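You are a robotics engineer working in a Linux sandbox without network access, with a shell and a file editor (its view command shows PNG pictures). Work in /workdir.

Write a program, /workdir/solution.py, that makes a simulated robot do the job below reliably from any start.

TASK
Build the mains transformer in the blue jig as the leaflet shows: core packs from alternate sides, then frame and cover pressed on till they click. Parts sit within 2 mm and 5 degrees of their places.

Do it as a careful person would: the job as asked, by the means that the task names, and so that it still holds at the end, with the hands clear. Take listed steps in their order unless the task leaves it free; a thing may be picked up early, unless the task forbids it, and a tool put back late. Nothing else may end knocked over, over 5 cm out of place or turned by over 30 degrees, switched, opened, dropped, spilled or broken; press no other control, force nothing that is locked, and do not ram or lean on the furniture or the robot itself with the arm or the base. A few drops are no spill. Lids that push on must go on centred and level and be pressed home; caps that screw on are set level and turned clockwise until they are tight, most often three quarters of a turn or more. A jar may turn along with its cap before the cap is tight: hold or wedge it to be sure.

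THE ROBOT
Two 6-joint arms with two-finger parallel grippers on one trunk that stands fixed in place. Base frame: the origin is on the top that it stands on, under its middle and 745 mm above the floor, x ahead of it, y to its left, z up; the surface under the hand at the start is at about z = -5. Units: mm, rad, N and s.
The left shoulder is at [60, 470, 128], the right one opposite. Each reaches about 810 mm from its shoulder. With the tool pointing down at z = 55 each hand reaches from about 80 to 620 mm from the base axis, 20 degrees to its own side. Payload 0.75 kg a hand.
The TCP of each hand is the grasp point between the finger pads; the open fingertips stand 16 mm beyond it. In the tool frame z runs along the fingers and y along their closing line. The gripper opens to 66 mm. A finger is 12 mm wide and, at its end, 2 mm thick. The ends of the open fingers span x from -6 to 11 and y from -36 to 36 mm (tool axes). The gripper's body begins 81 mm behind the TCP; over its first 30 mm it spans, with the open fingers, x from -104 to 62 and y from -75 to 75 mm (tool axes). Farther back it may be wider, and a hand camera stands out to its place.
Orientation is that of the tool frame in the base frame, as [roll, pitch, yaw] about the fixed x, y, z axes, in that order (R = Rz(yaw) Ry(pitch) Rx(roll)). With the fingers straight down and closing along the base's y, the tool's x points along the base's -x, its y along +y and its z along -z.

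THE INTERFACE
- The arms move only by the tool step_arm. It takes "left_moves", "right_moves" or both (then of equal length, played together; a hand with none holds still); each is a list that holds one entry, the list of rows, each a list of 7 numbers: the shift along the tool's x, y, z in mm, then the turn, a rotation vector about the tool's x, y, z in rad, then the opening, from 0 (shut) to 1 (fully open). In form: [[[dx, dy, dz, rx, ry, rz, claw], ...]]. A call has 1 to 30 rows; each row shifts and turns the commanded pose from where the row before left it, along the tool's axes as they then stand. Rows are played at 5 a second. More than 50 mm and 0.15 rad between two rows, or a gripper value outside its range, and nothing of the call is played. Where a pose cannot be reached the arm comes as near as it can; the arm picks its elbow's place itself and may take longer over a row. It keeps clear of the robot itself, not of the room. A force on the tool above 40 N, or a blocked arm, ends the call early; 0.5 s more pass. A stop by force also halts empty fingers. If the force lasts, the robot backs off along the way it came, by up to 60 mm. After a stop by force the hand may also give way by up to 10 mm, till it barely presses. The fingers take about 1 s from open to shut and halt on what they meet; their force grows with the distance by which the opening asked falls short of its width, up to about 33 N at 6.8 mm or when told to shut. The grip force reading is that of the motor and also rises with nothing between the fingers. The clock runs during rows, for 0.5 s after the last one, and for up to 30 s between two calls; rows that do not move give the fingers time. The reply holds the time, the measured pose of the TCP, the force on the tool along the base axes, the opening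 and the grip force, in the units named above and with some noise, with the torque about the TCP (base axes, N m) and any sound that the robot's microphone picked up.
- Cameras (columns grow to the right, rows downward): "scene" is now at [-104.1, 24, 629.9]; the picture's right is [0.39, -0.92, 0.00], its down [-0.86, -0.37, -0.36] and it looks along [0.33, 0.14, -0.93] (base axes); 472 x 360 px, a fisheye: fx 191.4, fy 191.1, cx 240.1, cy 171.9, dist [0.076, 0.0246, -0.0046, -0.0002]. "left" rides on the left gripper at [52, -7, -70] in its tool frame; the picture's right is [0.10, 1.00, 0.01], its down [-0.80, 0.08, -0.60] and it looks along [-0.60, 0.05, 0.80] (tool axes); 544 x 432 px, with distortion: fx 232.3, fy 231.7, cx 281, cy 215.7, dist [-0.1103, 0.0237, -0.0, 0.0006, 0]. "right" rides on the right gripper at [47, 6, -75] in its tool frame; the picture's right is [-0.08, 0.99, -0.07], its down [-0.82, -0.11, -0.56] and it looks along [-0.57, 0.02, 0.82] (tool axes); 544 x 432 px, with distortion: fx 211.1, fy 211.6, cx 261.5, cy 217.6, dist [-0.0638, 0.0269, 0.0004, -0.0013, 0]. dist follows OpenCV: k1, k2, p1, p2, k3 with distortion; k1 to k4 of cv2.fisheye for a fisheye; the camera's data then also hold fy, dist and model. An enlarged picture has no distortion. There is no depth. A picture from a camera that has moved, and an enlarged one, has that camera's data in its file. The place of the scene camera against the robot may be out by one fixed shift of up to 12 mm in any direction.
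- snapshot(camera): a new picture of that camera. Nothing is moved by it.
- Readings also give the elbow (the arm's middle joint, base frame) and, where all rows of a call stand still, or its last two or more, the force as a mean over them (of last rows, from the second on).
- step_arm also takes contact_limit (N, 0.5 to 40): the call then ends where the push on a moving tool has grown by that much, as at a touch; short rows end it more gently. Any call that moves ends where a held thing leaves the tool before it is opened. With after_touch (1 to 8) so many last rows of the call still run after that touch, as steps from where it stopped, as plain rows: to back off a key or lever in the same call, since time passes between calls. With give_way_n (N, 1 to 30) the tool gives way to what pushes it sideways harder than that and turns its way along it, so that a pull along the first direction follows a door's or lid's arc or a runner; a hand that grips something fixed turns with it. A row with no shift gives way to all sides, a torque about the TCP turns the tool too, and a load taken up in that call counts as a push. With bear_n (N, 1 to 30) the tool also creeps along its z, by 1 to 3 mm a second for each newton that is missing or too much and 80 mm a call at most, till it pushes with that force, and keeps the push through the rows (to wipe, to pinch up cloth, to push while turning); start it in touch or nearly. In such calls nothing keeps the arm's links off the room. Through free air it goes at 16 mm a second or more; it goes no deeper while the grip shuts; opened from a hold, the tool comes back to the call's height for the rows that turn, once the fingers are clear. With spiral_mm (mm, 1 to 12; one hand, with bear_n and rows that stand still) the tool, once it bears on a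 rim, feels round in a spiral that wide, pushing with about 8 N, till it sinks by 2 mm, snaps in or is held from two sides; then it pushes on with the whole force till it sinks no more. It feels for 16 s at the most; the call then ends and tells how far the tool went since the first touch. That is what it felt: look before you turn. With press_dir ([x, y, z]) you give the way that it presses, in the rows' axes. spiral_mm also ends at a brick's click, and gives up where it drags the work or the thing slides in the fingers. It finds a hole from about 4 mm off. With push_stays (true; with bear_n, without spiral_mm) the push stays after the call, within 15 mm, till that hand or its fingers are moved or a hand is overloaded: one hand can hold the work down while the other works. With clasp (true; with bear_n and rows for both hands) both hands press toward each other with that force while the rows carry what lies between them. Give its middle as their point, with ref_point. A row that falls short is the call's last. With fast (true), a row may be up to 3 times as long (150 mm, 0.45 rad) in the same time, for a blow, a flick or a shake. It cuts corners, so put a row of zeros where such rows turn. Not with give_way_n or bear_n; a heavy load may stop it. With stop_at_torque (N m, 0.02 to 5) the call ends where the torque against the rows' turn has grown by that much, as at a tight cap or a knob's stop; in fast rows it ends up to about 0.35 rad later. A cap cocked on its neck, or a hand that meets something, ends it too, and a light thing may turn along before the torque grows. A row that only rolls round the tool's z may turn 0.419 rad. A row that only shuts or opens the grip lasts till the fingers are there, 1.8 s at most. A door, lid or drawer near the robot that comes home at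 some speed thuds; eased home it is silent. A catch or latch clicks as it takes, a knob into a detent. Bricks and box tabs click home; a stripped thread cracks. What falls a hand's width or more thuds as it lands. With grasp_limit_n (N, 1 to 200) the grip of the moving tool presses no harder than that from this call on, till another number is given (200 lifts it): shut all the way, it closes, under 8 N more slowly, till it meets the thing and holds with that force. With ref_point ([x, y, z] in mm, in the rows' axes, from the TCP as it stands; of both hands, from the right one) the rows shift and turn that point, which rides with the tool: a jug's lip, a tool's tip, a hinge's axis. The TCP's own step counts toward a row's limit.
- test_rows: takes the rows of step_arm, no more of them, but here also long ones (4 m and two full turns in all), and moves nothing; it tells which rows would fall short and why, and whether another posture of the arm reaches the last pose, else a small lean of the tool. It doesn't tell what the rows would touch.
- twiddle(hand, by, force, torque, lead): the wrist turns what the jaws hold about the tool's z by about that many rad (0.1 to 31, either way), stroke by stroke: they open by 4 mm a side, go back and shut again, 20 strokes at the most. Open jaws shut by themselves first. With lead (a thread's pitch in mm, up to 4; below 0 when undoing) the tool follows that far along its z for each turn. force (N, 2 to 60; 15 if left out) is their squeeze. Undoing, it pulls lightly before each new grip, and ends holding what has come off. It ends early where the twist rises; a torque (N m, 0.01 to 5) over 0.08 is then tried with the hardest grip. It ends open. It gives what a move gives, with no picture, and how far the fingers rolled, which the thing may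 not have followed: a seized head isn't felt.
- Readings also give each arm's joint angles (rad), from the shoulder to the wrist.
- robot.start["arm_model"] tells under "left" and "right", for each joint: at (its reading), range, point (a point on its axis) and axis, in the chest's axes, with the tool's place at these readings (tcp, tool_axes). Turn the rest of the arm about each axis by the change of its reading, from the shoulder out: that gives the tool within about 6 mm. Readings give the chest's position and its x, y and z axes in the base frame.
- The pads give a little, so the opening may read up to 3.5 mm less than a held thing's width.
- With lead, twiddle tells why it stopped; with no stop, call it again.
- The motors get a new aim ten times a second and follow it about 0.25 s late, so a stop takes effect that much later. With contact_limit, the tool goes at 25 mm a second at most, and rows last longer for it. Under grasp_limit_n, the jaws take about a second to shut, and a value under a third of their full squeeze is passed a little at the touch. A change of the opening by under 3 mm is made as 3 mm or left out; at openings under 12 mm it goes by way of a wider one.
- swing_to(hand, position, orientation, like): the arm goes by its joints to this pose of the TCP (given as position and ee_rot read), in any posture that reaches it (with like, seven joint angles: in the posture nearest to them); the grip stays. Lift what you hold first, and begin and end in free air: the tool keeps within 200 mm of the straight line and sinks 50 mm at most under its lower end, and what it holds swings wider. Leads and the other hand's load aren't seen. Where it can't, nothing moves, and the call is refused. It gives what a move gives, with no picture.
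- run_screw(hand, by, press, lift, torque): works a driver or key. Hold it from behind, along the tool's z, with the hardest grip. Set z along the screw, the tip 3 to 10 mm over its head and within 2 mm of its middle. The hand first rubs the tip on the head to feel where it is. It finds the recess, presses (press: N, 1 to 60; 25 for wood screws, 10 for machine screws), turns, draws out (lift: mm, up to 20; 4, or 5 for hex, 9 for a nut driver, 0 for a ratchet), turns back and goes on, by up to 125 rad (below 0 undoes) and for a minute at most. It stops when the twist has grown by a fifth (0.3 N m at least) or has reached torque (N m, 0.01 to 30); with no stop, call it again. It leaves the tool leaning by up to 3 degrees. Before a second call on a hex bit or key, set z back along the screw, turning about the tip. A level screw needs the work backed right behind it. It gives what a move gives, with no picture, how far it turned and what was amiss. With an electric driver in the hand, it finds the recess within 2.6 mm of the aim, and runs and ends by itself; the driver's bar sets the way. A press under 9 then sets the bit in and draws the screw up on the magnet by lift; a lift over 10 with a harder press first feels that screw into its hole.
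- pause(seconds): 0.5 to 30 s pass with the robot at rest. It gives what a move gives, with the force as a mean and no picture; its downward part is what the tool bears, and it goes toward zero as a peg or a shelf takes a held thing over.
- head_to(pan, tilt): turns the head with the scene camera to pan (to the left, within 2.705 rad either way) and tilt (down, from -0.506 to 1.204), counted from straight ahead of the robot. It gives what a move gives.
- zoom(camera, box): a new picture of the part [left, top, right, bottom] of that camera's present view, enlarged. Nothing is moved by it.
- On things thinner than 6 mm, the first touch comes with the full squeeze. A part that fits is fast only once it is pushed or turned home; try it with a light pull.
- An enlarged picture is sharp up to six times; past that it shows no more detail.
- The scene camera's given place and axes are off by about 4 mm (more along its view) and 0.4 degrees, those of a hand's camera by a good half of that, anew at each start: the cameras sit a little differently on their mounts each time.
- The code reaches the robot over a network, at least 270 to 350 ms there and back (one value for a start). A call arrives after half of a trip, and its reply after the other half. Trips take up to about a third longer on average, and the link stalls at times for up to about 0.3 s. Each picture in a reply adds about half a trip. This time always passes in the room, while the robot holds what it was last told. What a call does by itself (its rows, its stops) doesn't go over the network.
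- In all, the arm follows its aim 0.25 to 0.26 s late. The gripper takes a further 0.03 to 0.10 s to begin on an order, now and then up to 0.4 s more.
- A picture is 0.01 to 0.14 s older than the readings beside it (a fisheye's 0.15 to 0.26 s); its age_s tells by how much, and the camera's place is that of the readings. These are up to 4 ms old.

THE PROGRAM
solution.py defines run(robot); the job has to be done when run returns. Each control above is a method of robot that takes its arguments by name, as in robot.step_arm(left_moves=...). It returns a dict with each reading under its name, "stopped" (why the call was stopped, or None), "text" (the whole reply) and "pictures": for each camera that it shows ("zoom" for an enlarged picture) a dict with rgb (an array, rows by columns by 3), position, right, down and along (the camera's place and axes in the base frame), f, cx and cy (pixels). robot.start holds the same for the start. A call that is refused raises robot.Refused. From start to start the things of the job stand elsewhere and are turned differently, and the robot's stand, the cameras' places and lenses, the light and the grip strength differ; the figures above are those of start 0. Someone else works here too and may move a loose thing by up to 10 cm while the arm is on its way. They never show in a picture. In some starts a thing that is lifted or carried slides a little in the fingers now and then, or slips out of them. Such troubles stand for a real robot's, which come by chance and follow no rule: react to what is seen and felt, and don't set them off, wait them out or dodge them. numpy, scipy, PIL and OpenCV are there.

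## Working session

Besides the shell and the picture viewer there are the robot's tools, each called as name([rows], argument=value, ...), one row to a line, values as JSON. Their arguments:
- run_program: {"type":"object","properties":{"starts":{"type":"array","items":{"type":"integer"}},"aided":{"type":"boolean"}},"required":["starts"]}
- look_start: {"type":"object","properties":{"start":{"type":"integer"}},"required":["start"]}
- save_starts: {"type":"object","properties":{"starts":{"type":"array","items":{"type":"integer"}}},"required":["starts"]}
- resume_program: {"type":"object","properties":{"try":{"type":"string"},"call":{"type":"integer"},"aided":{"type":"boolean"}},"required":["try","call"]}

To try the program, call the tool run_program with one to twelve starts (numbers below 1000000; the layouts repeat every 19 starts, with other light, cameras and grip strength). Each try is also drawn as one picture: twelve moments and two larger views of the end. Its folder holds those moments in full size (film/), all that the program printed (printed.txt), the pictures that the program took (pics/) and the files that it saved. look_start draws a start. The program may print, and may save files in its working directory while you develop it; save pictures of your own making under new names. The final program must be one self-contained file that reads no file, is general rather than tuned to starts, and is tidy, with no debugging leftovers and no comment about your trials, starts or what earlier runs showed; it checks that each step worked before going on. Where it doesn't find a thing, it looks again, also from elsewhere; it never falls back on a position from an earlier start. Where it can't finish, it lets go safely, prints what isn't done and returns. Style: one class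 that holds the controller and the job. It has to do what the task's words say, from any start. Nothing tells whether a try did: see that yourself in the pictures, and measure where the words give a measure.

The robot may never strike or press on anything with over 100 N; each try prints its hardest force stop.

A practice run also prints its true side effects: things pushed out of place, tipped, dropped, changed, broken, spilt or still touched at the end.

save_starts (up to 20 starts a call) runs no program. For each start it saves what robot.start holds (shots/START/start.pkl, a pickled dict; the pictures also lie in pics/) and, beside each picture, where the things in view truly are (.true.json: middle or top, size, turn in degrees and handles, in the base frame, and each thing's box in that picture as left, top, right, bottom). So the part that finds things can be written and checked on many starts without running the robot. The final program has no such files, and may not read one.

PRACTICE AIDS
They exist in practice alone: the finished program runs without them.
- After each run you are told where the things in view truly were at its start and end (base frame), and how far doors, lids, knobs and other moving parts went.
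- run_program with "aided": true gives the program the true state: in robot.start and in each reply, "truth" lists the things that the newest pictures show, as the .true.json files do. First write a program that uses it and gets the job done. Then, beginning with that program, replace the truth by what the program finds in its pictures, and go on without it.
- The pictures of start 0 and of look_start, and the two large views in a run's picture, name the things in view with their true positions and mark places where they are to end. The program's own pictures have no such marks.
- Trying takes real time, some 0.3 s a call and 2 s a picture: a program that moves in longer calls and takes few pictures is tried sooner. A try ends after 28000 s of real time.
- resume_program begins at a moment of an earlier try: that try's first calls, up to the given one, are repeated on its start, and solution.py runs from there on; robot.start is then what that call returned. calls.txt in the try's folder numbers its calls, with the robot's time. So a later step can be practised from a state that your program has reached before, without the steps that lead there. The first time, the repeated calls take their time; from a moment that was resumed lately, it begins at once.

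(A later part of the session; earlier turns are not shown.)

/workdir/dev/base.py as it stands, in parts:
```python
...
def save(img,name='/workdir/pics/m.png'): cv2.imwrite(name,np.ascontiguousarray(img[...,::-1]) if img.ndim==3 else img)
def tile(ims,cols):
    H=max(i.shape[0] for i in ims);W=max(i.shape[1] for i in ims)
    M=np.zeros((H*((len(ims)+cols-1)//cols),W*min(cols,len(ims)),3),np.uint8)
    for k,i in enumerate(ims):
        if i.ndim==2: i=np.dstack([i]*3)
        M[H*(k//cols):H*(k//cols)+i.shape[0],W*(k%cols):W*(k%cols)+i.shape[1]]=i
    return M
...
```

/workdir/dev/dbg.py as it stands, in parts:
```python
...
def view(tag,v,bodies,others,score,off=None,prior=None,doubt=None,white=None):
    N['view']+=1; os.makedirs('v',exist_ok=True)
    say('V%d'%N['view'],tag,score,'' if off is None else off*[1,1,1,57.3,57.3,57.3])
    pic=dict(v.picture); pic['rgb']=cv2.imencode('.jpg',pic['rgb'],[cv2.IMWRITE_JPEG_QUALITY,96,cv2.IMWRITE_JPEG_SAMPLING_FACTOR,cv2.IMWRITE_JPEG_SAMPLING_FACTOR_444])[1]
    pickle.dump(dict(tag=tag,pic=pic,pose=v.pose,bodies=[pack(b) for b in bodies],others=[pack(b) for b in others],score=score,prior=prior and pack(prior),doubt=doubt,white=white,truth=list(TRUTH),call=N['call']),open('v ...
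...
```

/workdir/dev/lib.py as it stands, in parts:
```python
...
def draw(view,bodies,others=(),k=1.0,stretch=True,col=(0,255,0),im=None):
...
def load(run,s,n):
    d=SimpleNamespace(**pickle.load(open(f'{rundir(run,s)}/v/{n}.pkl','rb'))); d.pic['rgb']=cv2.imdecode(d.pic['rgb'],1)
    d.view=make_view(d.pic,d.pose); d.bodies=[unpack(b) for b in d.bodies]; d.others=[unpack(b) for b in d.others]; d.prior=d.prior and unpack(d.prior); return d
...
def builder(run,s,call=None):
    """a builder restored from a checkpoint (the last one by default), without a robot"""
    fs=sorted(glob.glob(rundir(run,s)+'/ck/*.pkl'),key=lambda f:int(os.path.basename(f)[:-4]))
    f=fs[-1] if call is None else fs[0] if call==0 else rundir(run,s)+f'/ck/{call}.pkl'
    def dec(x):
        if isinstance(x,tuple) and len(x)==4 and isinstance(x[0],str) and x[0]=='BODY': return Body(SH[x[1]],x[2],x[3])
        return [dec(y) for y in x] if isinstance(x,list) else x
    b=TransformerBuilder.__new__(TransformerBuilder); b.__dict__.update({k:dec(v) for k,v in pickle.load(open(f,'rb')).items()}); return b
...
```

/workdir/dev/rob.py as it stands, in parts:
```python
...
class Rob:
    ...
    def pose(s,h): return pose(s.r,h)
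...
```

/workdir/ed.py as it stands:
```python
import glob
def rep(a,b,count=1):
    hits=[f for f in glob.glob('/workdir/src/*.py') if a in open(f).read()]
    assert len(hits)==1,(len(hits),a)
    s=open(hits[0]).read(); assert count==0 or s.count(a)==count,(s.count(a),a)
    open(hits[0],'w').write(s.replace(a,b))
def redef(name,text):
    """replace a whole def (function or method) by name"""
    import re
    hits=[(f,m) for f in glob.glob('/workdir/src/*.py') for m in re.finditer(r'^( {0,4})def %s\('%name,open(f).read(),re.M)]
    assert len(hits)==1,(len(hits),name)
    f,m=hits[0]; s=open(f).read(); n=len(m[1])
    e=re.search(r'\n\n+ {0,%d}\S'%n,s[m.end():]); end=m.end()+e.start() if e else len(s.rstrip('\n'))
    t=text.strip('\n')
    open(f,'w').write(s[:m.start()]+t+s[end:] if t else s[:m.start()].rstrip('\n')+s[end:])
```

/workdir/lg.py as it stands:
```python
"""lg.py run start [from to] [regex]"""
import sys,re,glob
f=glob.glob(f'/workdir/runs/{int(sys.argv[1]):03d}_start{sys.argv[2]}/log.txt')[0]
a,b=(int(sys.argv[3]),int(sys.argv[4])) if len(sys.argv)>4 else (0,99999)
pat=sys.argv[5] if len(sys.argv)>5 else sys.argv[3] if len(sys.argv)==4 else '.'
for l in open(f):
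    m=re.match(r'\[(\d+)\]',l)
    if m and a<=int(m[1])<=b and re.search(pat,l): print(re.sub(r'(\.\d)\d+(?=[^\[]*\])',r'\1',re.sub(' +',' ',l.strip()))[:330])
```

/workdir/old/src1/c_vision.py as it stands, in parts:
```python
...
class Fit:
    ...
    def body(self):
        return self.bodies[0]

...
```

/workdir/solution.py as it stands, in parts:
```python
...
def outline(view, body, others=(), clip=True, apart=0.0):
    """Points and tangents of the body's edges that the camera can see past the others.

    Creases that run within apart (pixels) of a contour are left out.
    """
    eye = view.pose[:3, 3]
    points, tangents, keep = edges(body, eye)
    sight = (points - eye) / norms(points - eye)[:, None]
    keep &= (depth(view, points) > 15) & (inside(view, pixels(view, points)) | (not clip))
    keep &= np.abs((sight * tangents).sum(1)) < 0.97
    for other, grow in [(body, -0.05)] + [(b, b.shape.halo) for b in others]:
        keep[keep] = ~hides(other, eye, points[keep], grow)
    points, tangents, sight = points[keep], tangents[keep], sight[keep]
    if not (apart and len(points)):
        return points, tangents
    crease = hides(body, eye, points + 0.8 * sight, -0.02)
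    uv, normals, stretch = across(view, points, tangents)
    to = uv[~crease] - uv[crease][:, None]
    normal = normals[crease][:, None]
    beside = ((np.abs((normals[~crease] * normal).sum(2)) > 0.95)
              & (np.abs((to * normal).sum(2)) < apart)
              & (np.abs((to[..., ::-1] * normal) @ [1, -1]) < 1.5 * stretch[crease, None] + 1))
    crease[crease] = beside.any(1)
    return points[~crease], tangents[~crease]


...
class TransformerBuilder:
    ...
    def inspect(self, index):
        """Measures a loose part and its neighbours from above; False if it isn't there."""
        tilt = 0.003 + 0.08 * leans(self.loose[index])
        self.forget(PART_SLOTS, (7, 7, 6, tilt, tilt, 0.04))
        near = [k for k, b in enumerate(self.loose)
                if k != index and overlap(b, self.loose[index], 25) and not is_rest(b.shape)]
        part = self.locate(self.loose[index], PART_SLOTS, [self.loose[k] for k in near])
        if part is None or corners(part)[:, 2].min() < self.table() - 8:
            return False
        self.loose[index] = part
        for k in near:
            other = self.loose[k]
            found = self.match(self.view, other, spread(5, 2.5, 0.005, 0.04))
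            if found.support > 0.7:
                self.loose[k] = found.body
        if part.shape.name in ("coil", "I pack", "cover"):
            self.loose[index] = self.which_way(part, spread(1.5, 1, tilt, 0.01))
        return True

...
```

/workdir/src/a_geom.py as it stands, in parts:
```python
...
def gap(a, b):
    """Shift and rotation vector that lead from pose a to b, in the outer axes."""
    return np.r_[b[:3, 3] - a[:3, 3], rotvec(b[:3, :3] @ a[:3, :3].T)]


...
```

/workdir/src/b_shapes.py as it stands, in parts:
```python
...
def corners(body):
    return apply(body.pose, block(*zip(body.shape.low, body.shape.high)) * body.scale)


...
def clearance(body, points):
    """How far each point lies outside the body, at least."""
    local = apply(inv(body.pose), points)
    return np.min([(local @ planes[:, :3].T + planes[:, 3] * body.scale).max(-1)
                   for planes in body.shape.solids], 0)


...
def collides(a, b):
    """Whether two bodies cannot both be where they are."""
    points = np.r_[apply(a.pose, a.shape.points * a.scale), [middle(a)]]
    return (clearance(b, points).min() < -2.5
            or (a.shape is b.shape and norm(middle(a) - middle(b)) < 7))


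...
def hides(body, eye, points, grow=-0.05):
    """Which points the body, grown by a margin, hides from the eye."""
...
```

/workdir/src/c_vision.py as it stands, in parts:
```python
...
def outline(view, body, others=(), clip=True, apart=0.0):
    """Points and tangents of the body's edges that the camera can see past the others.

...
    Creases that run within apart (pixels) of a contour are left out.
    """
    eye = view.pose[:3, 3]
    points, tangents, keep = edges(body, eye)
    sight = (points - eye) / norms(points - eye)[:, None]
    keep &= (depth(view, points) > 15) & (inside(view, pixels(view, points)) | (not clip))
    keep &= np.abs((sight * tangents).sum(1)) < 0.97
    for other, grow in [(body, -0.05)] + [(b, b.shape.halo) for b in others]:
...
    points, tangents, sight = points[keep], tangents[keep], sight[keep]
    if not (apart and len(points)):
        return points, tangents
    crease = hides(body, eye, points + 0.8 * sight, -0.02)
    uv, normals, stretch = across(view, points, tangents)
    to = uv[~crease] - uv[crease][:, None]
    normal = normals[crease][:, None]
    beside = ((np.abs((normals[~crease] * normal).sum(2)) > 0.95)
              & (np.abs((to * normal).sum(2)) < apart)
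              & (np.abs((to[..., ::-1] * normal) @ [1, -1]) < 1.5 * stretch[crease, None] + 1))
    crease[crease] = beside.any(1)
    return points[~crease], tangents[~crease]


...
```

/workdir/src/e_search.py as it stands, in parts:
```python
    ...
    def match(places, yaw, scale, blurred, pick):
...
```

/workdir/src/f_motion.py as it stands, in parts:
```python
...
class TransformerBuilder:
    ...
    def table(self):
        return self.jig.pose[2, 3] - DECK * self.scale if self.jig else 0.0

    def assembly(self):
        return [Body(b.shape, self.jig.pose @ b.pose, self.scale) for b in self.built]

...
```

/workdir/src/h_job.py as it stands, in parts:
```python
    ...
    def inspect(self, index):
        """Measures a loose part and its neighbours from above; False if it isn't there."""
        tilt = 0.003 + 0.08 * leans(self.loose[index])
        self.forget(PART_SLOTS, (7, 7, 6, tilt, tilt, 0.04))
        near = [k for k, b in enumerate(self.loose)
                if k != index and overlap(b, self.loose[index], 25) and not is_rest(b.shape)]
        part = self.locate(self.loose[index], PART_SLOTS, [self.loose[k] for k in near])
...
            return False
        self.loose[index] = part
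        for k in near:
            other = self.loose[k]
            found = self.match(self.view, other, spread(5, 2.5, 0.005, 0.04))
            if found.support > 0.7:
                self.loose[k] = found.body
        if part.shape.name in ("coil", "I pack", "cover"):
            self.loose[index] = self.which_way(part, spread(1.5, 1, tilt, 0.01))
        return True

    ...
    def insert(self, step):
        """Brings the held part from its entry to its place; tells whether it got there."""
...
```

View /workdir/pics/m.png

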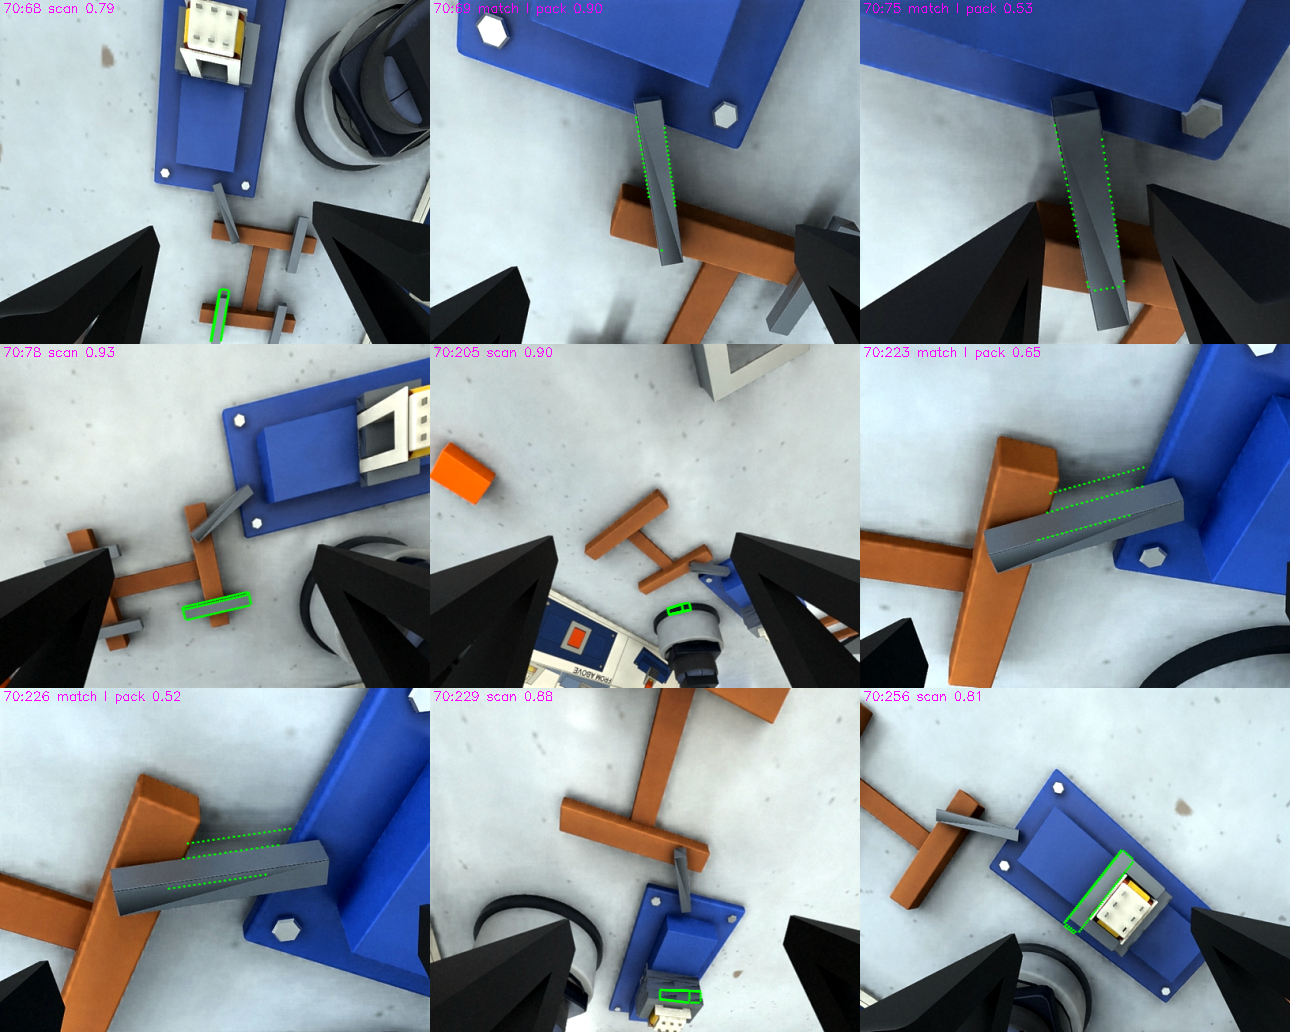

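```bash
cd /workdir && cat > /tmp/e8.py <<'EOF'
import sys; sys.path.insert(0,'/workdir')
from ed import *
rep('''    Creases that run within apart (pixels) of a contour are left out.
''','''    Points that are buried in another body stay, so that they count against such a pose.
    Creases that run within apart (pixels) of a contour are left out.
''')
rep('''        keep[keep] = ~hides(other, eye, points[keep], grow)
''','''        hidden = np.flatnonzero(keep)[hides(other, eye, points[keep], grow)]
        keep[hidden] = other is not body and clearance(other, points[hidden]) < -2
''')
rep('''        if part is None or corners(part)[:, 2].min() < self.table() - 8:
            return False
''','''        if (part is None or corners(part)[:, 2].min() < self.table() - 8
                or any(collides(part, other) for other in self.assembly())):
            return False
''')
EOF
python /tmp/e8.py; cat > dev/rem.py <<'EOF'
"""rem.py run start views : redo matches"""
import sys; sys.path.insert(0,'/workdir/dev')
from lib import *
run,s=sys.argv[1:3]; b=builder(run,s); ims=[]
for n in sys.argv[3:]:
    v=load(run,s,int(n)); b.in_the_way=lambda x:v.others; f=b.match(v.view,v.prior,v.doubt)
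    print(n,'%.2f -> %.2f'%(v.score,f.support),gap(v.prior.pose,f.body.pose)*U); ims.append(draw(v.view,[f.body],v.others,k=430/v.view.size[0]))
save(tile(ims,3))
EOF
python dev/rem.py 42 70 69 223; for a in "67 716 900" "69 579 700" "74 605 720"; do python lg.py 42 $a 'plan|found|V|TXT|berth|closed' | cut -c1-110 | awk '/scan|match/{printf "%s:%s ", $2,($3=="scan"?"s"$4:($5=="pack"?$6:$5)); next}{print}'; echo; echo; done
```

```text
69 0.90 -> 0.92 [  0.9    3.42 -14.31   6.64  -2.12  -0.18]
223 0.65 -> 0.52 [-4.16  1.06 -1.8   0.64 -0.16  8.21]
V210:0.825 [717] TXT step_arm ['heard: thud']
V211:s0.588 V212:s0.299 V213:s0.683 V214:s0.577 V215:s0.619 V216:s0.387 V217:s0.643 V218:s0.587 V219:s0.083 V220:s0.363 V221:s0.389 V222:s0.391 V223:s0.354 V224:s0.203 V225:s0.068 V226:s0.246 V227:s0.667 [765] found frame 0.667 [184.9 -37.2 24.1] -147.476 [0.5 0.1 0.8]
[765] plan 2.975 right [177.8 -45.1 9.1] [ 0. 0.9 -0.2 ] 56 [ 126.8 -195.2 -8.3]
V228:0.260 V229:s0.494 V230:s0.307 V231:s0.490 V232:s0.675 V233:s0.546 V234:s0.389 V235:s0.634 V236:s0.319 V237:s0.172 V238:s0.387 V239:s0.373 V240:s0.418 V241:s0.190 V242:s0.229 V243:s0.162 V244:s0.284 V245:s0.533 V246:s0.444 V247:s0.673 V248:s0.414 V249:s0.778 [827] found frame 0.778 [ 158.5 -192.6 41.0] 87.960 [-0.4 -0.4 0.7]
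[827] plan 3.082 right [ 167.0 -201.5 27.3] [0. 0.9 0.3] 47 [ 75. -245. -8.3]
V250:0.082 V251:s0.120 V252:s0.312 V253:s0.685 V254:s0.716 V255:s0.633 V256:s0.388 V257:s0.727 V258:s0.341 V259:s0.080 V260:s0.355 V261:s0.376 V262:s0.452 V263:s0.332 V264:s0.227 V265:s0.080 V266:s0.328 [872] found frame 0.727 [ 157.3 -359.2 11.7] 0.000 [-0. 0. -1.]
[872] plan 26.007 right [ 157.3 -359.2 30.1] [-0.9 0. -0.1] 11 [ 75. -245. 28.4]
V267:0.853 V268:0.851 [883] closed 0.000 56.315 26.200 [-0.3 -0.5 -0.0]
[885] plan 26.181 right [ 151.3 -352.3 29.2] [-0.9 0. -0.2] 10 [ 75. -245. 28.4]
V269:0.858 V270:0.821 [897] closed 0.000 56.316 24.600 [ 0.0 -0.0 0.2]
[899] plan 35.964 right [ 151.4 -352.5 29.1] [-1. 0. -0.0] 11 [ 75. 105. 28.4]


V167:0.925 V168:s0.591 V169:s0.536 V170:s0.611 V171:s0.520 V172:s0.284 V173:s0.353 V174:s0.198 V175:s0.518 V176:s0.088 V177:s0.251 V178:s0.200 V179:s0.513 V180:s0.217 V181:s0.272 V182:s0.184 V183:s0.322 V184:s0.924 V185:s0.896 V186:s0.874 V187:s0.561 V188:s0.347 V189:s0.837 [648] found E pack 0.837 [ 56.4 -104.3 36.8] -13.368 [ 0. -0.7 0.7 ]
[648] plan 5.966 right [ 55.8 -107.1 33.8] [-0. -0.8 -0.5] 73 [ 215. -105. -5.2]
V190:0.247 V191:s0.269 V192:s0.333 V193:s0.873 [663] found E pack 0.739 [ 70.2 -97.9 27.6] -147.327 [0.5 0.4 0.7]
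[663] plan 5.919 right [ 69.5 -100.7 24.7] [-0. -0.9 0.3 ] 44 [ 215. -105. -5.2]
V194:0.116 V195:s0.289 V196:s0.510 V197:s0.705 [676] found E pack 0.705 [ 58.5 -27.7 27.6] 68.321 [ 0.1 -0.7 0.7 ]
[676] plan 7.825 right [ 61.4 -28.3 24.7] [0. 0.7 0.7] 26 [355. 175. -4.3]
V198:0.212 V199:s0.240 V200:s0.247 V201:s0.925 V202:s0.685 

V179:0.912 V180:s0.798 [613] found E pack 0.798 [ 201.2 -215.8 44.4] 22.476 [-0.2 0.7 0.6 ]
[613] plan 4.241 right [ 198.9 -213.4 41.9] [-1. 0. -0.] 75 [285. -35. -3.5]
V181:0.142 V182:s0.124 V183:s0.265 V184:s0.594 V185:s0.547 V186:s0.291 V187:s0.371 V188:s0.251 V189:s0.326 V190:s0.112 V191:s0.110 V192:s0.399 V193:s0.316 V194:s0.127 V195:s0 V196:s0.228 V197:s0.257 V198:s0.439 V199:s0.911 V200:s0.302 V201:s0.790 V202:s0.728 V203:s0.502 V204:s0.376 V205:s0.587 V206:s0.101 V207:s0.612 V208:s0.395 V209:s0.566 V210:s0.702 V211:s0.890 [706] found E pack 0.890 [ 85.5 -17.1 32.5] -126.527 [ 0.0 -0.7 0.7]
[706] plan 4.640 left [ 83.0 -15.6 29.6] [-0. -0.9 -0.3] 35 [ 245. -135. -3.5]
V212:0.177 V213:s0.169 
```

```bash
cd /workdir && ls && wc -l src/*.py && cat make.py && diff -r old/src8 src | head -100
```

```text
dev
ed.py
exp.py
lg.py
make.py
mont.py
old
pics
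resume.txt
runs
shots
show.py
solution.py
src
start0
sumr.py
   102 src/a_geom.py
   313 src/b_shapes.py
   213 src/c_vision.py
    78 src/d_arm.py
   200 src/e_search.py
   332 src/f_motion.py
   363 src/g_look.py
   647 src/h_job.py
  2248 total
import glob,sys,re
parts=[open(f).read().strip('\n') for f in sorted(glob.glob('/workdir/src/[a-z]_*.py'))]
s=''
for p in parts: s+=('' if not s else '\n\n' if p.startswith(' ') else '\n\n\n')+p
s+='\n'
if 'final' in sys.argv: s=''.join(l for l in s.splitlines(True) if not l.rstrip().endswith('# dbg'))
else: s=s.replace('import itertools\n','import itertools\nimport sys; sys.path.insert(0, "/workdir/dev"); import dbg as DBG\n',1)
compile(s,'solution.py','exec'); open('/workdir/solution.py','w').write(s); print(len(s.splitlines()),'lines')
diff -r old/src8/c_vision.py src/c_vision.py
69a70
>     Points that are buried in another body stay, so that they count against such a pose.
78c79,80
<         keep[keep] = ~hides(other, eye, points[keep], grow)
---
>         hidden = np.flatnonzero(keep)[hides(other, eye, points[keep], grow)]
>         keep[hidden] = other is not body and clearance(other, points[hidden]) < -2
diff -r old/src8/d_arm.py src/d_arm.py
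9c9
< BREAKAWAY = np.array([1.5, 1, 1, 3.5, 2.5, 4]) * 1e-3
---
> BREAKAWAY = np.array([1.5, 1, 1, 2.3, 2.5, 4]) * 1e-3
58c58
<     return np.array([0, 0.062 * whole - 10, 0.024 * fore + 3, 0, 0, 0]) * 1e-3
---
>     return np.array([0, 0.048 * whole - 3, 0.024 * fore + 3, 0, 0, 0]) * 1e-3
63c63
<     return np.array([5.5, 4.2, 4, 1.5, 2, 5]) * 1e-3 + 0.45 * droop(q)
---
>     return np.array([5.5, 3.9, 3.5, 2.7, 2, 5]) * 1e-3 + 0.45 * droop(q)
diff -r old/src8/h_job.py src/h_job.py
22c22,25
<         """A part's place on the jig; the later parts follow the coil's play in its pocket."""
---
>         """A part's place on the jig; the later parts follow the coil's play in its pocket.
> 
>         An I pack, which is free to the sides, goes halfway between the coil and the jig there.
>         """
27,28c30,31
<         play = np.clip(apply(coil, (0, 0, 45))[:2], -0.7, 0.7)
<         return flat(*play, 0, yaw_of(coil)) @ place
---
>         x, y = np.clip(apply(coil, (0, 0, 45))[:2], -0.7, 0.7)
>         return flat(x, y / 2 if step.shape is I_PACK else y, 0, yaw_of(coil)) @ place
140c143,144
<         if part is None or corners(part)[:, 2].min() < self.table() - 8:
---
>         if (part is None or corners(part)[:, 2].min() < self.table() - 8
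>                 or any(collides(part, other) for other in self.assembly())):
429c433,436
<         for doubt, least in ((spread(1, 0.6, 0.008, 0.03), 0.6), (spread(5, 2, 0.03, 0.1), 0.75)):
---
>         tries = [(spread(1, 0.6, 0.008, 0.03), 0.6)]
>         if len(outline(view, part, self.in_the_way(part))[0]) > 50:
>             tries.append((spread(5, 2, 0.03, 0.1), 0.75))
>         for doubt, least in tries:
```

```bash
cd /workdir && cat src/g_look.py
```

```text
    # ---- looking with a hand camera

    def zoom(self, camera, lens, points):
        """An enlarged picture that covers points given in the camera's frame."""
        uv, size = project(lens, points), np.array(lens["rgb"].shape[1::-1])
        low, high = np.clip(uv.min(0), 0, size - 60), np.clip(uv.max(0), 60, size)
        centre, half = (low + high) / 2, np.maximum((high - low) / 2, 30)
        box = np.r_[np.maximum(centre - half, 0), np.minimum(centre + half, size)]
        return self.robot.zoom(camera=camera, box=box.astype(int).tolist())["pictures"]["zoom"]

    def camera(self):
        return self.tool() @ self.arm.mount_fix @ self.arm.mount

    def hand_view(self, points, margin):
        local = apply(inv(self.camera()), points)[:, None] + block(both(margin), both(margin), [0])
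        picture = self.zoom(self.arm.hand, self.arm.lens, local.reshape(-1, 3))
        return make_view(picture, self.tool() @ self.arm.mount_fix @ inv(self.read())
                         @ camera_pose(picture))

    def in_hand(self):
        return moved(self.held, self.tool())

    def in_the_way(self, body):
        """What may hide parts of a body from the hand camera."""
        near = [b for b in self.things() + ([self.in_hand()] if self.held else [])
                if norm(middle(b) - middle(body)) < 170
                and (b.shape is not body.shape or norm(middle(b) - middle(body)) > 5)]
        return [Body(fingers_shape(self.opening()), self.tool()), *near]

    def calibrate_camera(self):
        """Finds how the camera truly sits against the fingers."""
        view = self.hand_view([self.tool()[:3, 3]], 55)
        fingers = Body(fingers_shape(self.opening()), self.tool())
        guesses = [moved(fingers, frame(at=view.pose[:3, 2] * d)) for d in range(-8, 9, 2)]
        best = max((fit(view, guess, (), spread(3, 3, 0.004, 0.004), fingers.pose, 1.0)
                    for guess in sweep(view, guesses, (), 9, 3, 0.5, 1.0)),
                   key=lambda found: found.support)
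        DBG.view('fingers', view, [best.body], (), best.support, gap(fingers.pose, best.body.pose))  # dbg
        if best.support > 0.5:
            self.arm.mount_fix = inv(best.body.pose) @ fingers.pose @ self.arm.mount_fix
            self.arm.calibrated = True

    def sensitivity(self, body, slots):
        """How the seen pose of a body departs from the believed one with each unknown."""
        q, tool, at = self.joints(), self.tool(), body.pose[:3, 3]
        joints = jacobian(self.arm.shoulder, q + self.arm.errors[:6], at) @ self.sag(q)
        axes = np.kron(np.eye(2), tool[:3, :3])
        axes[:3, 3:] = np.cross(tool[:3, :3].T, at - tool[:3, 3]).T
        rates = np.zeros((6, len(self.doubt)))
        rates[:, self.arm.slots] = -np.c_[joints, axes, axes]
        rates[:3, SCALE_SLOT] = self.camera()[:3, 3] - at
        rates[:, slots] = np.eye(6)
        return rates

    def forget(self, slots, doubt, keep=0.0):
        """Lets what is known of some unknowns fade towards a given doubt."""
        self.doubt[slots] *= keep
        self.doubt[:, slots] *= keep
        self.doubt[slots, slots] += (1 - keep ** 2) * np.square(doubt)

    def learn(self, body, slots, found):
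        """Updates the arms' errors, the scale, the jig and a body from a sight of it."""
        errors, scale, jig = [arm.errors for arm in self.arms], self.scale, self.jig
        seen, information = inv(self.camera()) @ found.body.pose, found.information[:6, :6]
        noise = spread(0.1, 0.1, 0.002, 0.002)[:6, :6]
        weight = np.linalg.solve(9 * np.eye(6) + information @ noise, information)
        change, now = np.zeros(len(self.doubt)), body

        def corrected(old, by):
            return Body(old.shape, nudged(old.pose, by), self.scale)

        for _ in range(3):
            rates = self.sensitivity(now, slots)
            gain = self.doubt @ rates.T @ np.linalg.solve(
                np.eye(6) + weight @ rates @ self.doubt @ rates.T, weight)
            sighted = self.camera() @ frame(seen[:3, :3], seen[:3, 3] * self.scale / scale)
            change = gain @ (gap(now.pose, sighted) + rates @ change)
            for arm, before in zip(self.arms, errors):
                arm.errors = before + change[arm.slots]
            self.scale = scale * np.exp(change[SCALE_SLOT])
            self.jig, now = corrected(jig, change[JIG_SLOTS]), corrected(body, change[slots])
        self.doubt -= gain @ rates @ self.doubt
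        self.doubt = (self.doubt + self.doubt.T) / 2
        return now

    def match(self, view, body, doubt, axis=(0, 0, 1)):
        """The best fit of a body that may be off by a doubt, turned mainly about one axis."""
        others, sight = self.in_the_way(body), middle(body) - view.pose[:3, 3]
        far, size = norm(sight), norm(body.shape.high - body.shape.low) / 2
        reach = 3 * np.sqrt(np.linalg.eigvalsh(doubt[:3, :3])[-1])
        cell = float(np.clip(reach / 12, 0.5, size / 30))

        def steps(limit, step):
            count = min(int(limit / step), 7)
            return np.arange(-count, count + 1) * max(step, limit / 7)

        turns = steps(3 * np.sqrt(axis @ doubt[3:6, 3:6] @ axis), 2 * cell / size)
        depths = steps(2.5 * np.sqrt(sight @ doubt[:3, :3] @ sight) / far ** 2, 2.5 * cell / size)
        guesses = [moved(rocked(body, np.multiply(axis, angle)), frame(at=sight * share))
                   for angle in turns for share in depths]
        starts = [body]
        if reach > 2:
            starts += sweep(view, guesses, others, reach, 3, cell, 2 * cell)
        fits = [fit(view, start, others, doubt, body.pose, 2 * cell) for start in starts]

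        def merit(seen):
            off = gap(body.pose, seen.pose)
            return likeness(view, seen, others) - 0.005 * off @ np.linalg.solve(doubt[:6, :6], off)

        best = max((f._replace(support=merit(f.body)) for f in fits), key=lambda f: f.support)
        DBG.view('match ' + body.shape.name, view, [best.body], others, best.support, gap(body.pose, best.body.pose), prior=body, doubt=doubt)  # dbg
        return best

    def locate(self, body, slots, also=()):
        """Looks at a body and learns from it; None if it isn't there."""
        self.steady()
        if not (self.arm.calibrated or self.held):
            self.calibrate_camera()
        travelled = norm(gap(self.arm.looked_from, self.read()) * [1, 1, 1, 150, 150, 150])
        keep = np.exp(-(travelled + 3) / 150)
        self.forget(self.arm.slots[16:], ARM_DOUBT[16:], keep)
        self.arm.errors[16:] *= keep
        self.arm.looked_from = self.read()
        body = body._replace(scale=self.scale)
        rates, doubt = self.sensitivity(body, slots), spread(0.5, 0.5, 0.004, 0.006)
        doubt[:6, :6] += 1.5 * rates @ self.doubt @ rates.T
        margin = 6 + 2.5 * np.sqrt(np.diag(doubt)[:2].max())
        self.view = self.hand_view(np.concatenate([corners(b) for b in (body, *also)]), margin)
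        found = self.match(self.view, body, doubt)
        if found.support < 0.55 or (body.shape is I_PACK and hue_share(
                self.view, found.body, self.in_the_way(body),
                table_colour(self.view.picture["rgb"])) < 0.25):
            return None
        return self.learn(body, slots, found)

    def viewpoints(self, point, heights, margin):
        """Joint angles with some room at which the camera sees a point between the fingers."""
        eye, poses = (self.arm.mount_fix @ self.arm.mount)[:3, 3], []
        for height, pitch, yaw in itertools.product(heights, (0, -0.3, 0.3), range(0, 360, 30)):
            pose = turn(z=yaw * DEG) @ DOWN @ turn(y=pitch)
            sight = pose[:3, :3] @ ((20, 0, TIP[2]) - eye)
            pose = frame(at=point - apply(pose, eye)) @ pose
            poses.append(frame(at=sight * (self.table() + height - pose[2, 3]) / sight[2]) @ pose)
        return [self.joints_for(pose) for pose in poses if self.room_at(pose) > margin]

    def calibrate_arm(self):
        """Looks at the jig from several sides, which shows the errors of the arm's joints.

        Tells how often the jig was seen.
        """
        visited, sights = [], 0
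        for heights, margin in (((190, 260), 45), ((130, 190), 25), ((120, 230), 20),
                                ((120,), 20)):
            poses = self.viewpoints(self.jig.pose[:3, 3], heights, margin)
            if not poses:
                continue
            q = max(poses, key=lambda q: min(
                (norm((q - v) * (2, 2, 2, 1, 2, 0.6)) for v in visited),
                default=-norm(q - self.joints())))
            visited.append(q)
            self.travel(q)
            sights += self.locate(self.jig, JIG_SLOTS) is not None
            DBG.say('cal', self.arm.hand, self.arm.errors[:10] * 1e3, self.scale, self.jig.pose[:3, 3], yaw_of(self.jig.pose) / DEG)  # dbg
        return sights

    # ---- looking with the scene camera

    def overview(self, pan):
        self.note(self.robot.head_to(pan=float(pan), tilt=1.15))
        self.scene = self.robot.snapshot(camera="scene")["pictures"]["scene"]
        return self.scene

    def scene_view(self, point, half):
        """An enlarged view of the table about a point, past the camera's pole."""
        pan = np.clip(np.round(np.arctan2(point[1], point[0] + 30) / 0.75), -3, 3) * 0.75
        if abs(pan - self.reading["head pan, tilt"][0]) > 0.1:
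            self.overview(pan)
        around = point + block((-half, 0, half), (-half, 0, half), [0])
        picture = self.zoom("scene", self.scene,
                            apply(inv(self.scene_fix @ camera_pose(self.scene)), around))
        return make_view(picture, self.scene_fix @ camera_pose(picture))

    def find_jig(self):
        for pan in (0.0, 1.5, -1.5, 0.75, -0.75, 2.25, -2.25):
            picture = self.overview(pan)
            _, tone = table_plan(picture, np.arange(-100, 400, 10), np.arange(-300, 300, 10), 0)
            for slab in blue_slabs(picture, np.median(tone, (0, 1)), 5):
                view = self.scene_view(slab[:3, 3], 140)
                guesses = [Body(JIG, shift(z=20) @ slab @ turn(z=a * DEG), scale)
                           for a in range(-8, 9, 2) for scale in np.arange(0.88, 1.13, 0.03)]
                for guess in sweep(view, guesses, [POLE], 30, 3, 2):
                    found = fit(view, grounded(view, guess, -5), [POLE],
                                spread(20, 0.5, 0.003, 0.1, 0.05), reach=4)
                    DBG.view('scene jig', view, [found.body], [POLE], found.support)  # dbg
                    if found.support > 0.65:
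                        pose = found.body.pose
                        self.jig = placed(found.body, flat(*pose[:3, 3], yaw_of(pose)))
                        self.scale, self.scene_jig = found.body.scale, pose[:3, 3]
                        return
        raise RuntimeError("the jig was not found")

    def find_leaflet(self):
        """Finds the leaflet, and lets the jig's x run from its reader's left to right."""
        found = []
        for pan in (2.25, 0.0, -2.25, 1.2, -1.2):
            found.append(match_leaflet(self.overview(pan), self.table(), self.jig.pose[:3, 3]))
            if found[-1][0] > 0.7:
                break
        score, leaflet = max(found, key=lambda item: item[0])
        DBG.say('leaflet', score, leaflet.pose[:3, 3], yaw_of(leaflet.pose) / DEG)  # dbg
        if score < 0.5:
            raise RuntimeError("the leaflet was not found")
        self.fixtures.append(leaflet)
        if leaflet.pose[:3, 0] @ self.jig.pose[:3, 0] < 0:
            self.jig = placed(self.jig, self.jig.pose @ turn(z=np.pi))

    # ---- finding the parts

    def busy_spots(self, view, centre, white, fingers):
        """The spots of a tile that show something, their hues and what hides them."""
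        for spot in centre + block(*[np.arange(-105, 106, 70)] * 2, [0]):
            points, others = spot + block(*[np.arange(-36, 37, 2)] * 2, [15]), []
            for body in (*self.fixtures, *fingers):
                hidden = hides(body, view.pose[:3, 3], points, 8)
                points, others = points[~hidden], others + [body] * bool(hidden.any())
            uv = pixels(view, points)
            uv = (uv[inside(view, uv)] / 2).astype(int)
            if len(uv) < 100:
                continue
            hue = hues(colours(view, points), white)
            if (edge_maps(view, 2)[:, uv[:, 1], uv[:, 0]].max(0) > 0.5).sum() >= 25:
                yield spot, hue, others + [b for b in self.things() if clearance(b, spot) < 80]
            elif len(uv) > 1300 and hue["grey"].mean() > 0.97 and all(
                    norm(spot - known) > 50 for known in self.free_spots):
                self.free_spots.append(spot)

    def levels(self, spot, disorder):
        """The heights over the table at which a part may lie about a spot."""
        levels = [0]
        if disorder == LEANING and clearance(self.jig, spot) < 40:
            top = max((corners(part)[:, 2].max() for part in self.built), default=0)
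            near = np.abs(spot - self.jig.pose[:3, 3])[:2].max() < 55
            levels += list(DECK + np.arange(-3, top * near, 20))
        return levels

    def scan(self, view, centre, shapes, disorder, fingers=()):
        """Rates where parts might lie in one tile of the table."""
        white, found = table_colour(view.picture["rgb"]), []
        for spot, hue, others in self.busy_spots(view, centre, white, fingers):
            for shape, level, how in itertools.product(
                    shapes, self.levels(spot, disorder), {min(disorder, LYING), disorder}):
                needed = list(shape.patches)[:2 if how == LYING else 1]
                if all(hue[name].sum() < 15 for name in needed):
                    continue
                resting = is_pack(shape) and disorder < LEANING
                guesses = [set_on(Body(shape, pose, 1.0 if is_rest(shape) else self.scale),
                                  spot + (0, 0, level + REST * resting))
                           for pose in attitudes(shape, how)]
                for score, body in search(view, guesses, 42, others, white, how == LEANING):
                    if resting and not on_rest(view, body, white):
                        body = grounded(view, body, spot[2])
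                    if how > UPRIGHT and ends_swapped(view, body, others):
                        body = upended(body)
                    found.append((score, body))
        DBG.view('scan', view, [b for s, b in sorted(found, key=lambda f: -f[0]) if s > 0.5], fingers, max([s for s, b in found], default=0), doubt=centre)  # dbg
        return found

    def missing(self):
        """The shapes of the things that still matter and whose places are not known."""
        shapes = RESTS + [step.shape for step in STEPS[len(self.built):]]
        for part in self.loose:
            del shapes[[shape.name for shape in shapes].index(part.shape.name)]
        return {shape.name: shape for shape in shapes}

    def can_lie(self, body):
        """Whether a body has room where it is and something to lie on."""
        parts = [part for part in self.loose if not is_rest(part.shape)]
        for part in [] if is_rest(body.shape) else parts:
            below = middle(body)[2] < corners(part)[:, 2].max()
            if twins(body, part) or (below and overlap(body, part, -5)):
                return False
        if (any(collides(body, other) for other in self.things())
                or any(clearance(other, middle(body)) < 0 for other in self.fixtures)):
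            return False
        sunk = moved(body, shift(z=-8))
        return corners(sunk)[:, 2].min() < self.table() + REST or any(
            collides(sunk, other) for other in self.things())

    def adopt(self, found, least):
        """Takes the best of what a scan has found for the missing things."""
        for score, body in sorted(found, key=lambda item: (item[1].shape is I_PACK, -item[0])):
            body = body if leans(body) else levelled(body)
            doubts = sum(b.shape is body.shape and overlap(body, b, -5) for b in self.phantoms)
            doubts += 2 * (leans(body) and not any(overlap(body, b, 8) for b in self.things()))
            if (score > least + 0.06 * doubts and body.shape.name in self.missing()
                    and self.can_lie(body)):
                self.loose.append(body)
                self.first_seen.setdefault(body.shape.name, middle(body))
                DBG.say('found', body.shape.name, score, middle(body), yaw_of(body.pose) / DEG, body.pose[2, :3])  # dbg

    def tiles(self):
        return sorted(block((-170, 110, 390), (-420, -140, 140, 420), [self.table()]),
                      key=lambda centre: np.arctan2(centre[1], centre[0] + 30))

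    def survey(self, centres, shapes, disorder, least=0.5):
        """Looks tiles of the table over with the scene camera."""
        self.park()
        self.adopt([item for centre in centres for item in self.scan(
            self.scene_view(centre, 180), centre, shapes, disorder)], least)

    def scout(self, centre, shapes, disorder, least=0.65):
        """Looks one tile of the table over with a hand camera, each time from another side."""
        centre = np.array([*centre[:2], self.table()])

        def staleness(q):
            return norm(q - self.joints()) + 5 * sum(
                np.exp(-norm((q - before) * (5, 5, 5, 1, 1, 0.5))) for before in self.scouted)

        for arm in sorted(self.arms, key=lambda arm: norm(arm.shoulder - centre)):
            self.use(arm)
            poses = sorted(self.viewpoints(centre, (150,), 20), key=staleness)
            q = next(filter(self.route, poses[:3]), None)
            if q is not None:
                break
        else:
            return
        self.scouted.append(q)
        self.set_claw(FULL_OPENING)
        self.travel(q)
        view = self.hand_view(centre + block(both(110), both(110), [0]), 10)
        fingers = [Body(fingers_shape(self.opening()), self.tool())]
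        for shape in shapes:
            if shape.name in self.missing():
                self.adopt(self.scan(view, centre, [shape], disorder, fingers), least)

    def look_for(self, shape, last_seen, disorder=UPRIGHT):
        """Looks for a part around where it was last seen, and everywhere if there is no other."""
        near = np.array([*last_seen[:2], self.table()])
        close = [(self.scout, near, disorder, 0.75), (self.survey, [near], UPRIGHT, 0.8),
                 (self.scout, near, LEANING, 0.65), (self.scout, near, LEANING, 0.6)]
        grid = sorted(block(range(-200, 601, 160), range(-560, 561, 160), [self.table()]),
                      key=lambda centre: norm(centre - near))
        wide = [(self.survey, self.tiles(), LYING, 0.65)]
        wide += [(self.scout, centre, LEANING, 0.65) for centre in grid]
        for k, (look, where, how, least) in enumerate(close + wide):
            if shape.name not in self.missing() or (k >= len(close) and self.parts(shape)):
                return
            look(where, [shape], how, least)

    def parts(self, shape):
        """The loose parts of a shape, with their numbers."""
        return [item for item in enumerate(self.loose) if item[1].shape is shape]

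    def find_parts(self):
        """The scene camera finds the parts; a hand camera makes sure of the packs."""
        self.survey(self.tiles(), [COIL, FRAME, COVER, E_PACK, I_PACK], UPRIGHT)
        for pack, rest in zip((E_PACK, I_PACK), RESTS):
            spots = np.array([middle(part) for _, part in self.parts(pack)])
            self.loose = [part for part in self.loose if part.shape is not pack]
            for _ in range(2):
                if len(spots) and {pack.name, rest.name} & set(self.missing()):
                    centre = spots[norms(spots - spots[0]) < 140].mean(0)
                    self.scout(centre, [pack, rest], UPRIGHT, 0.6)
```

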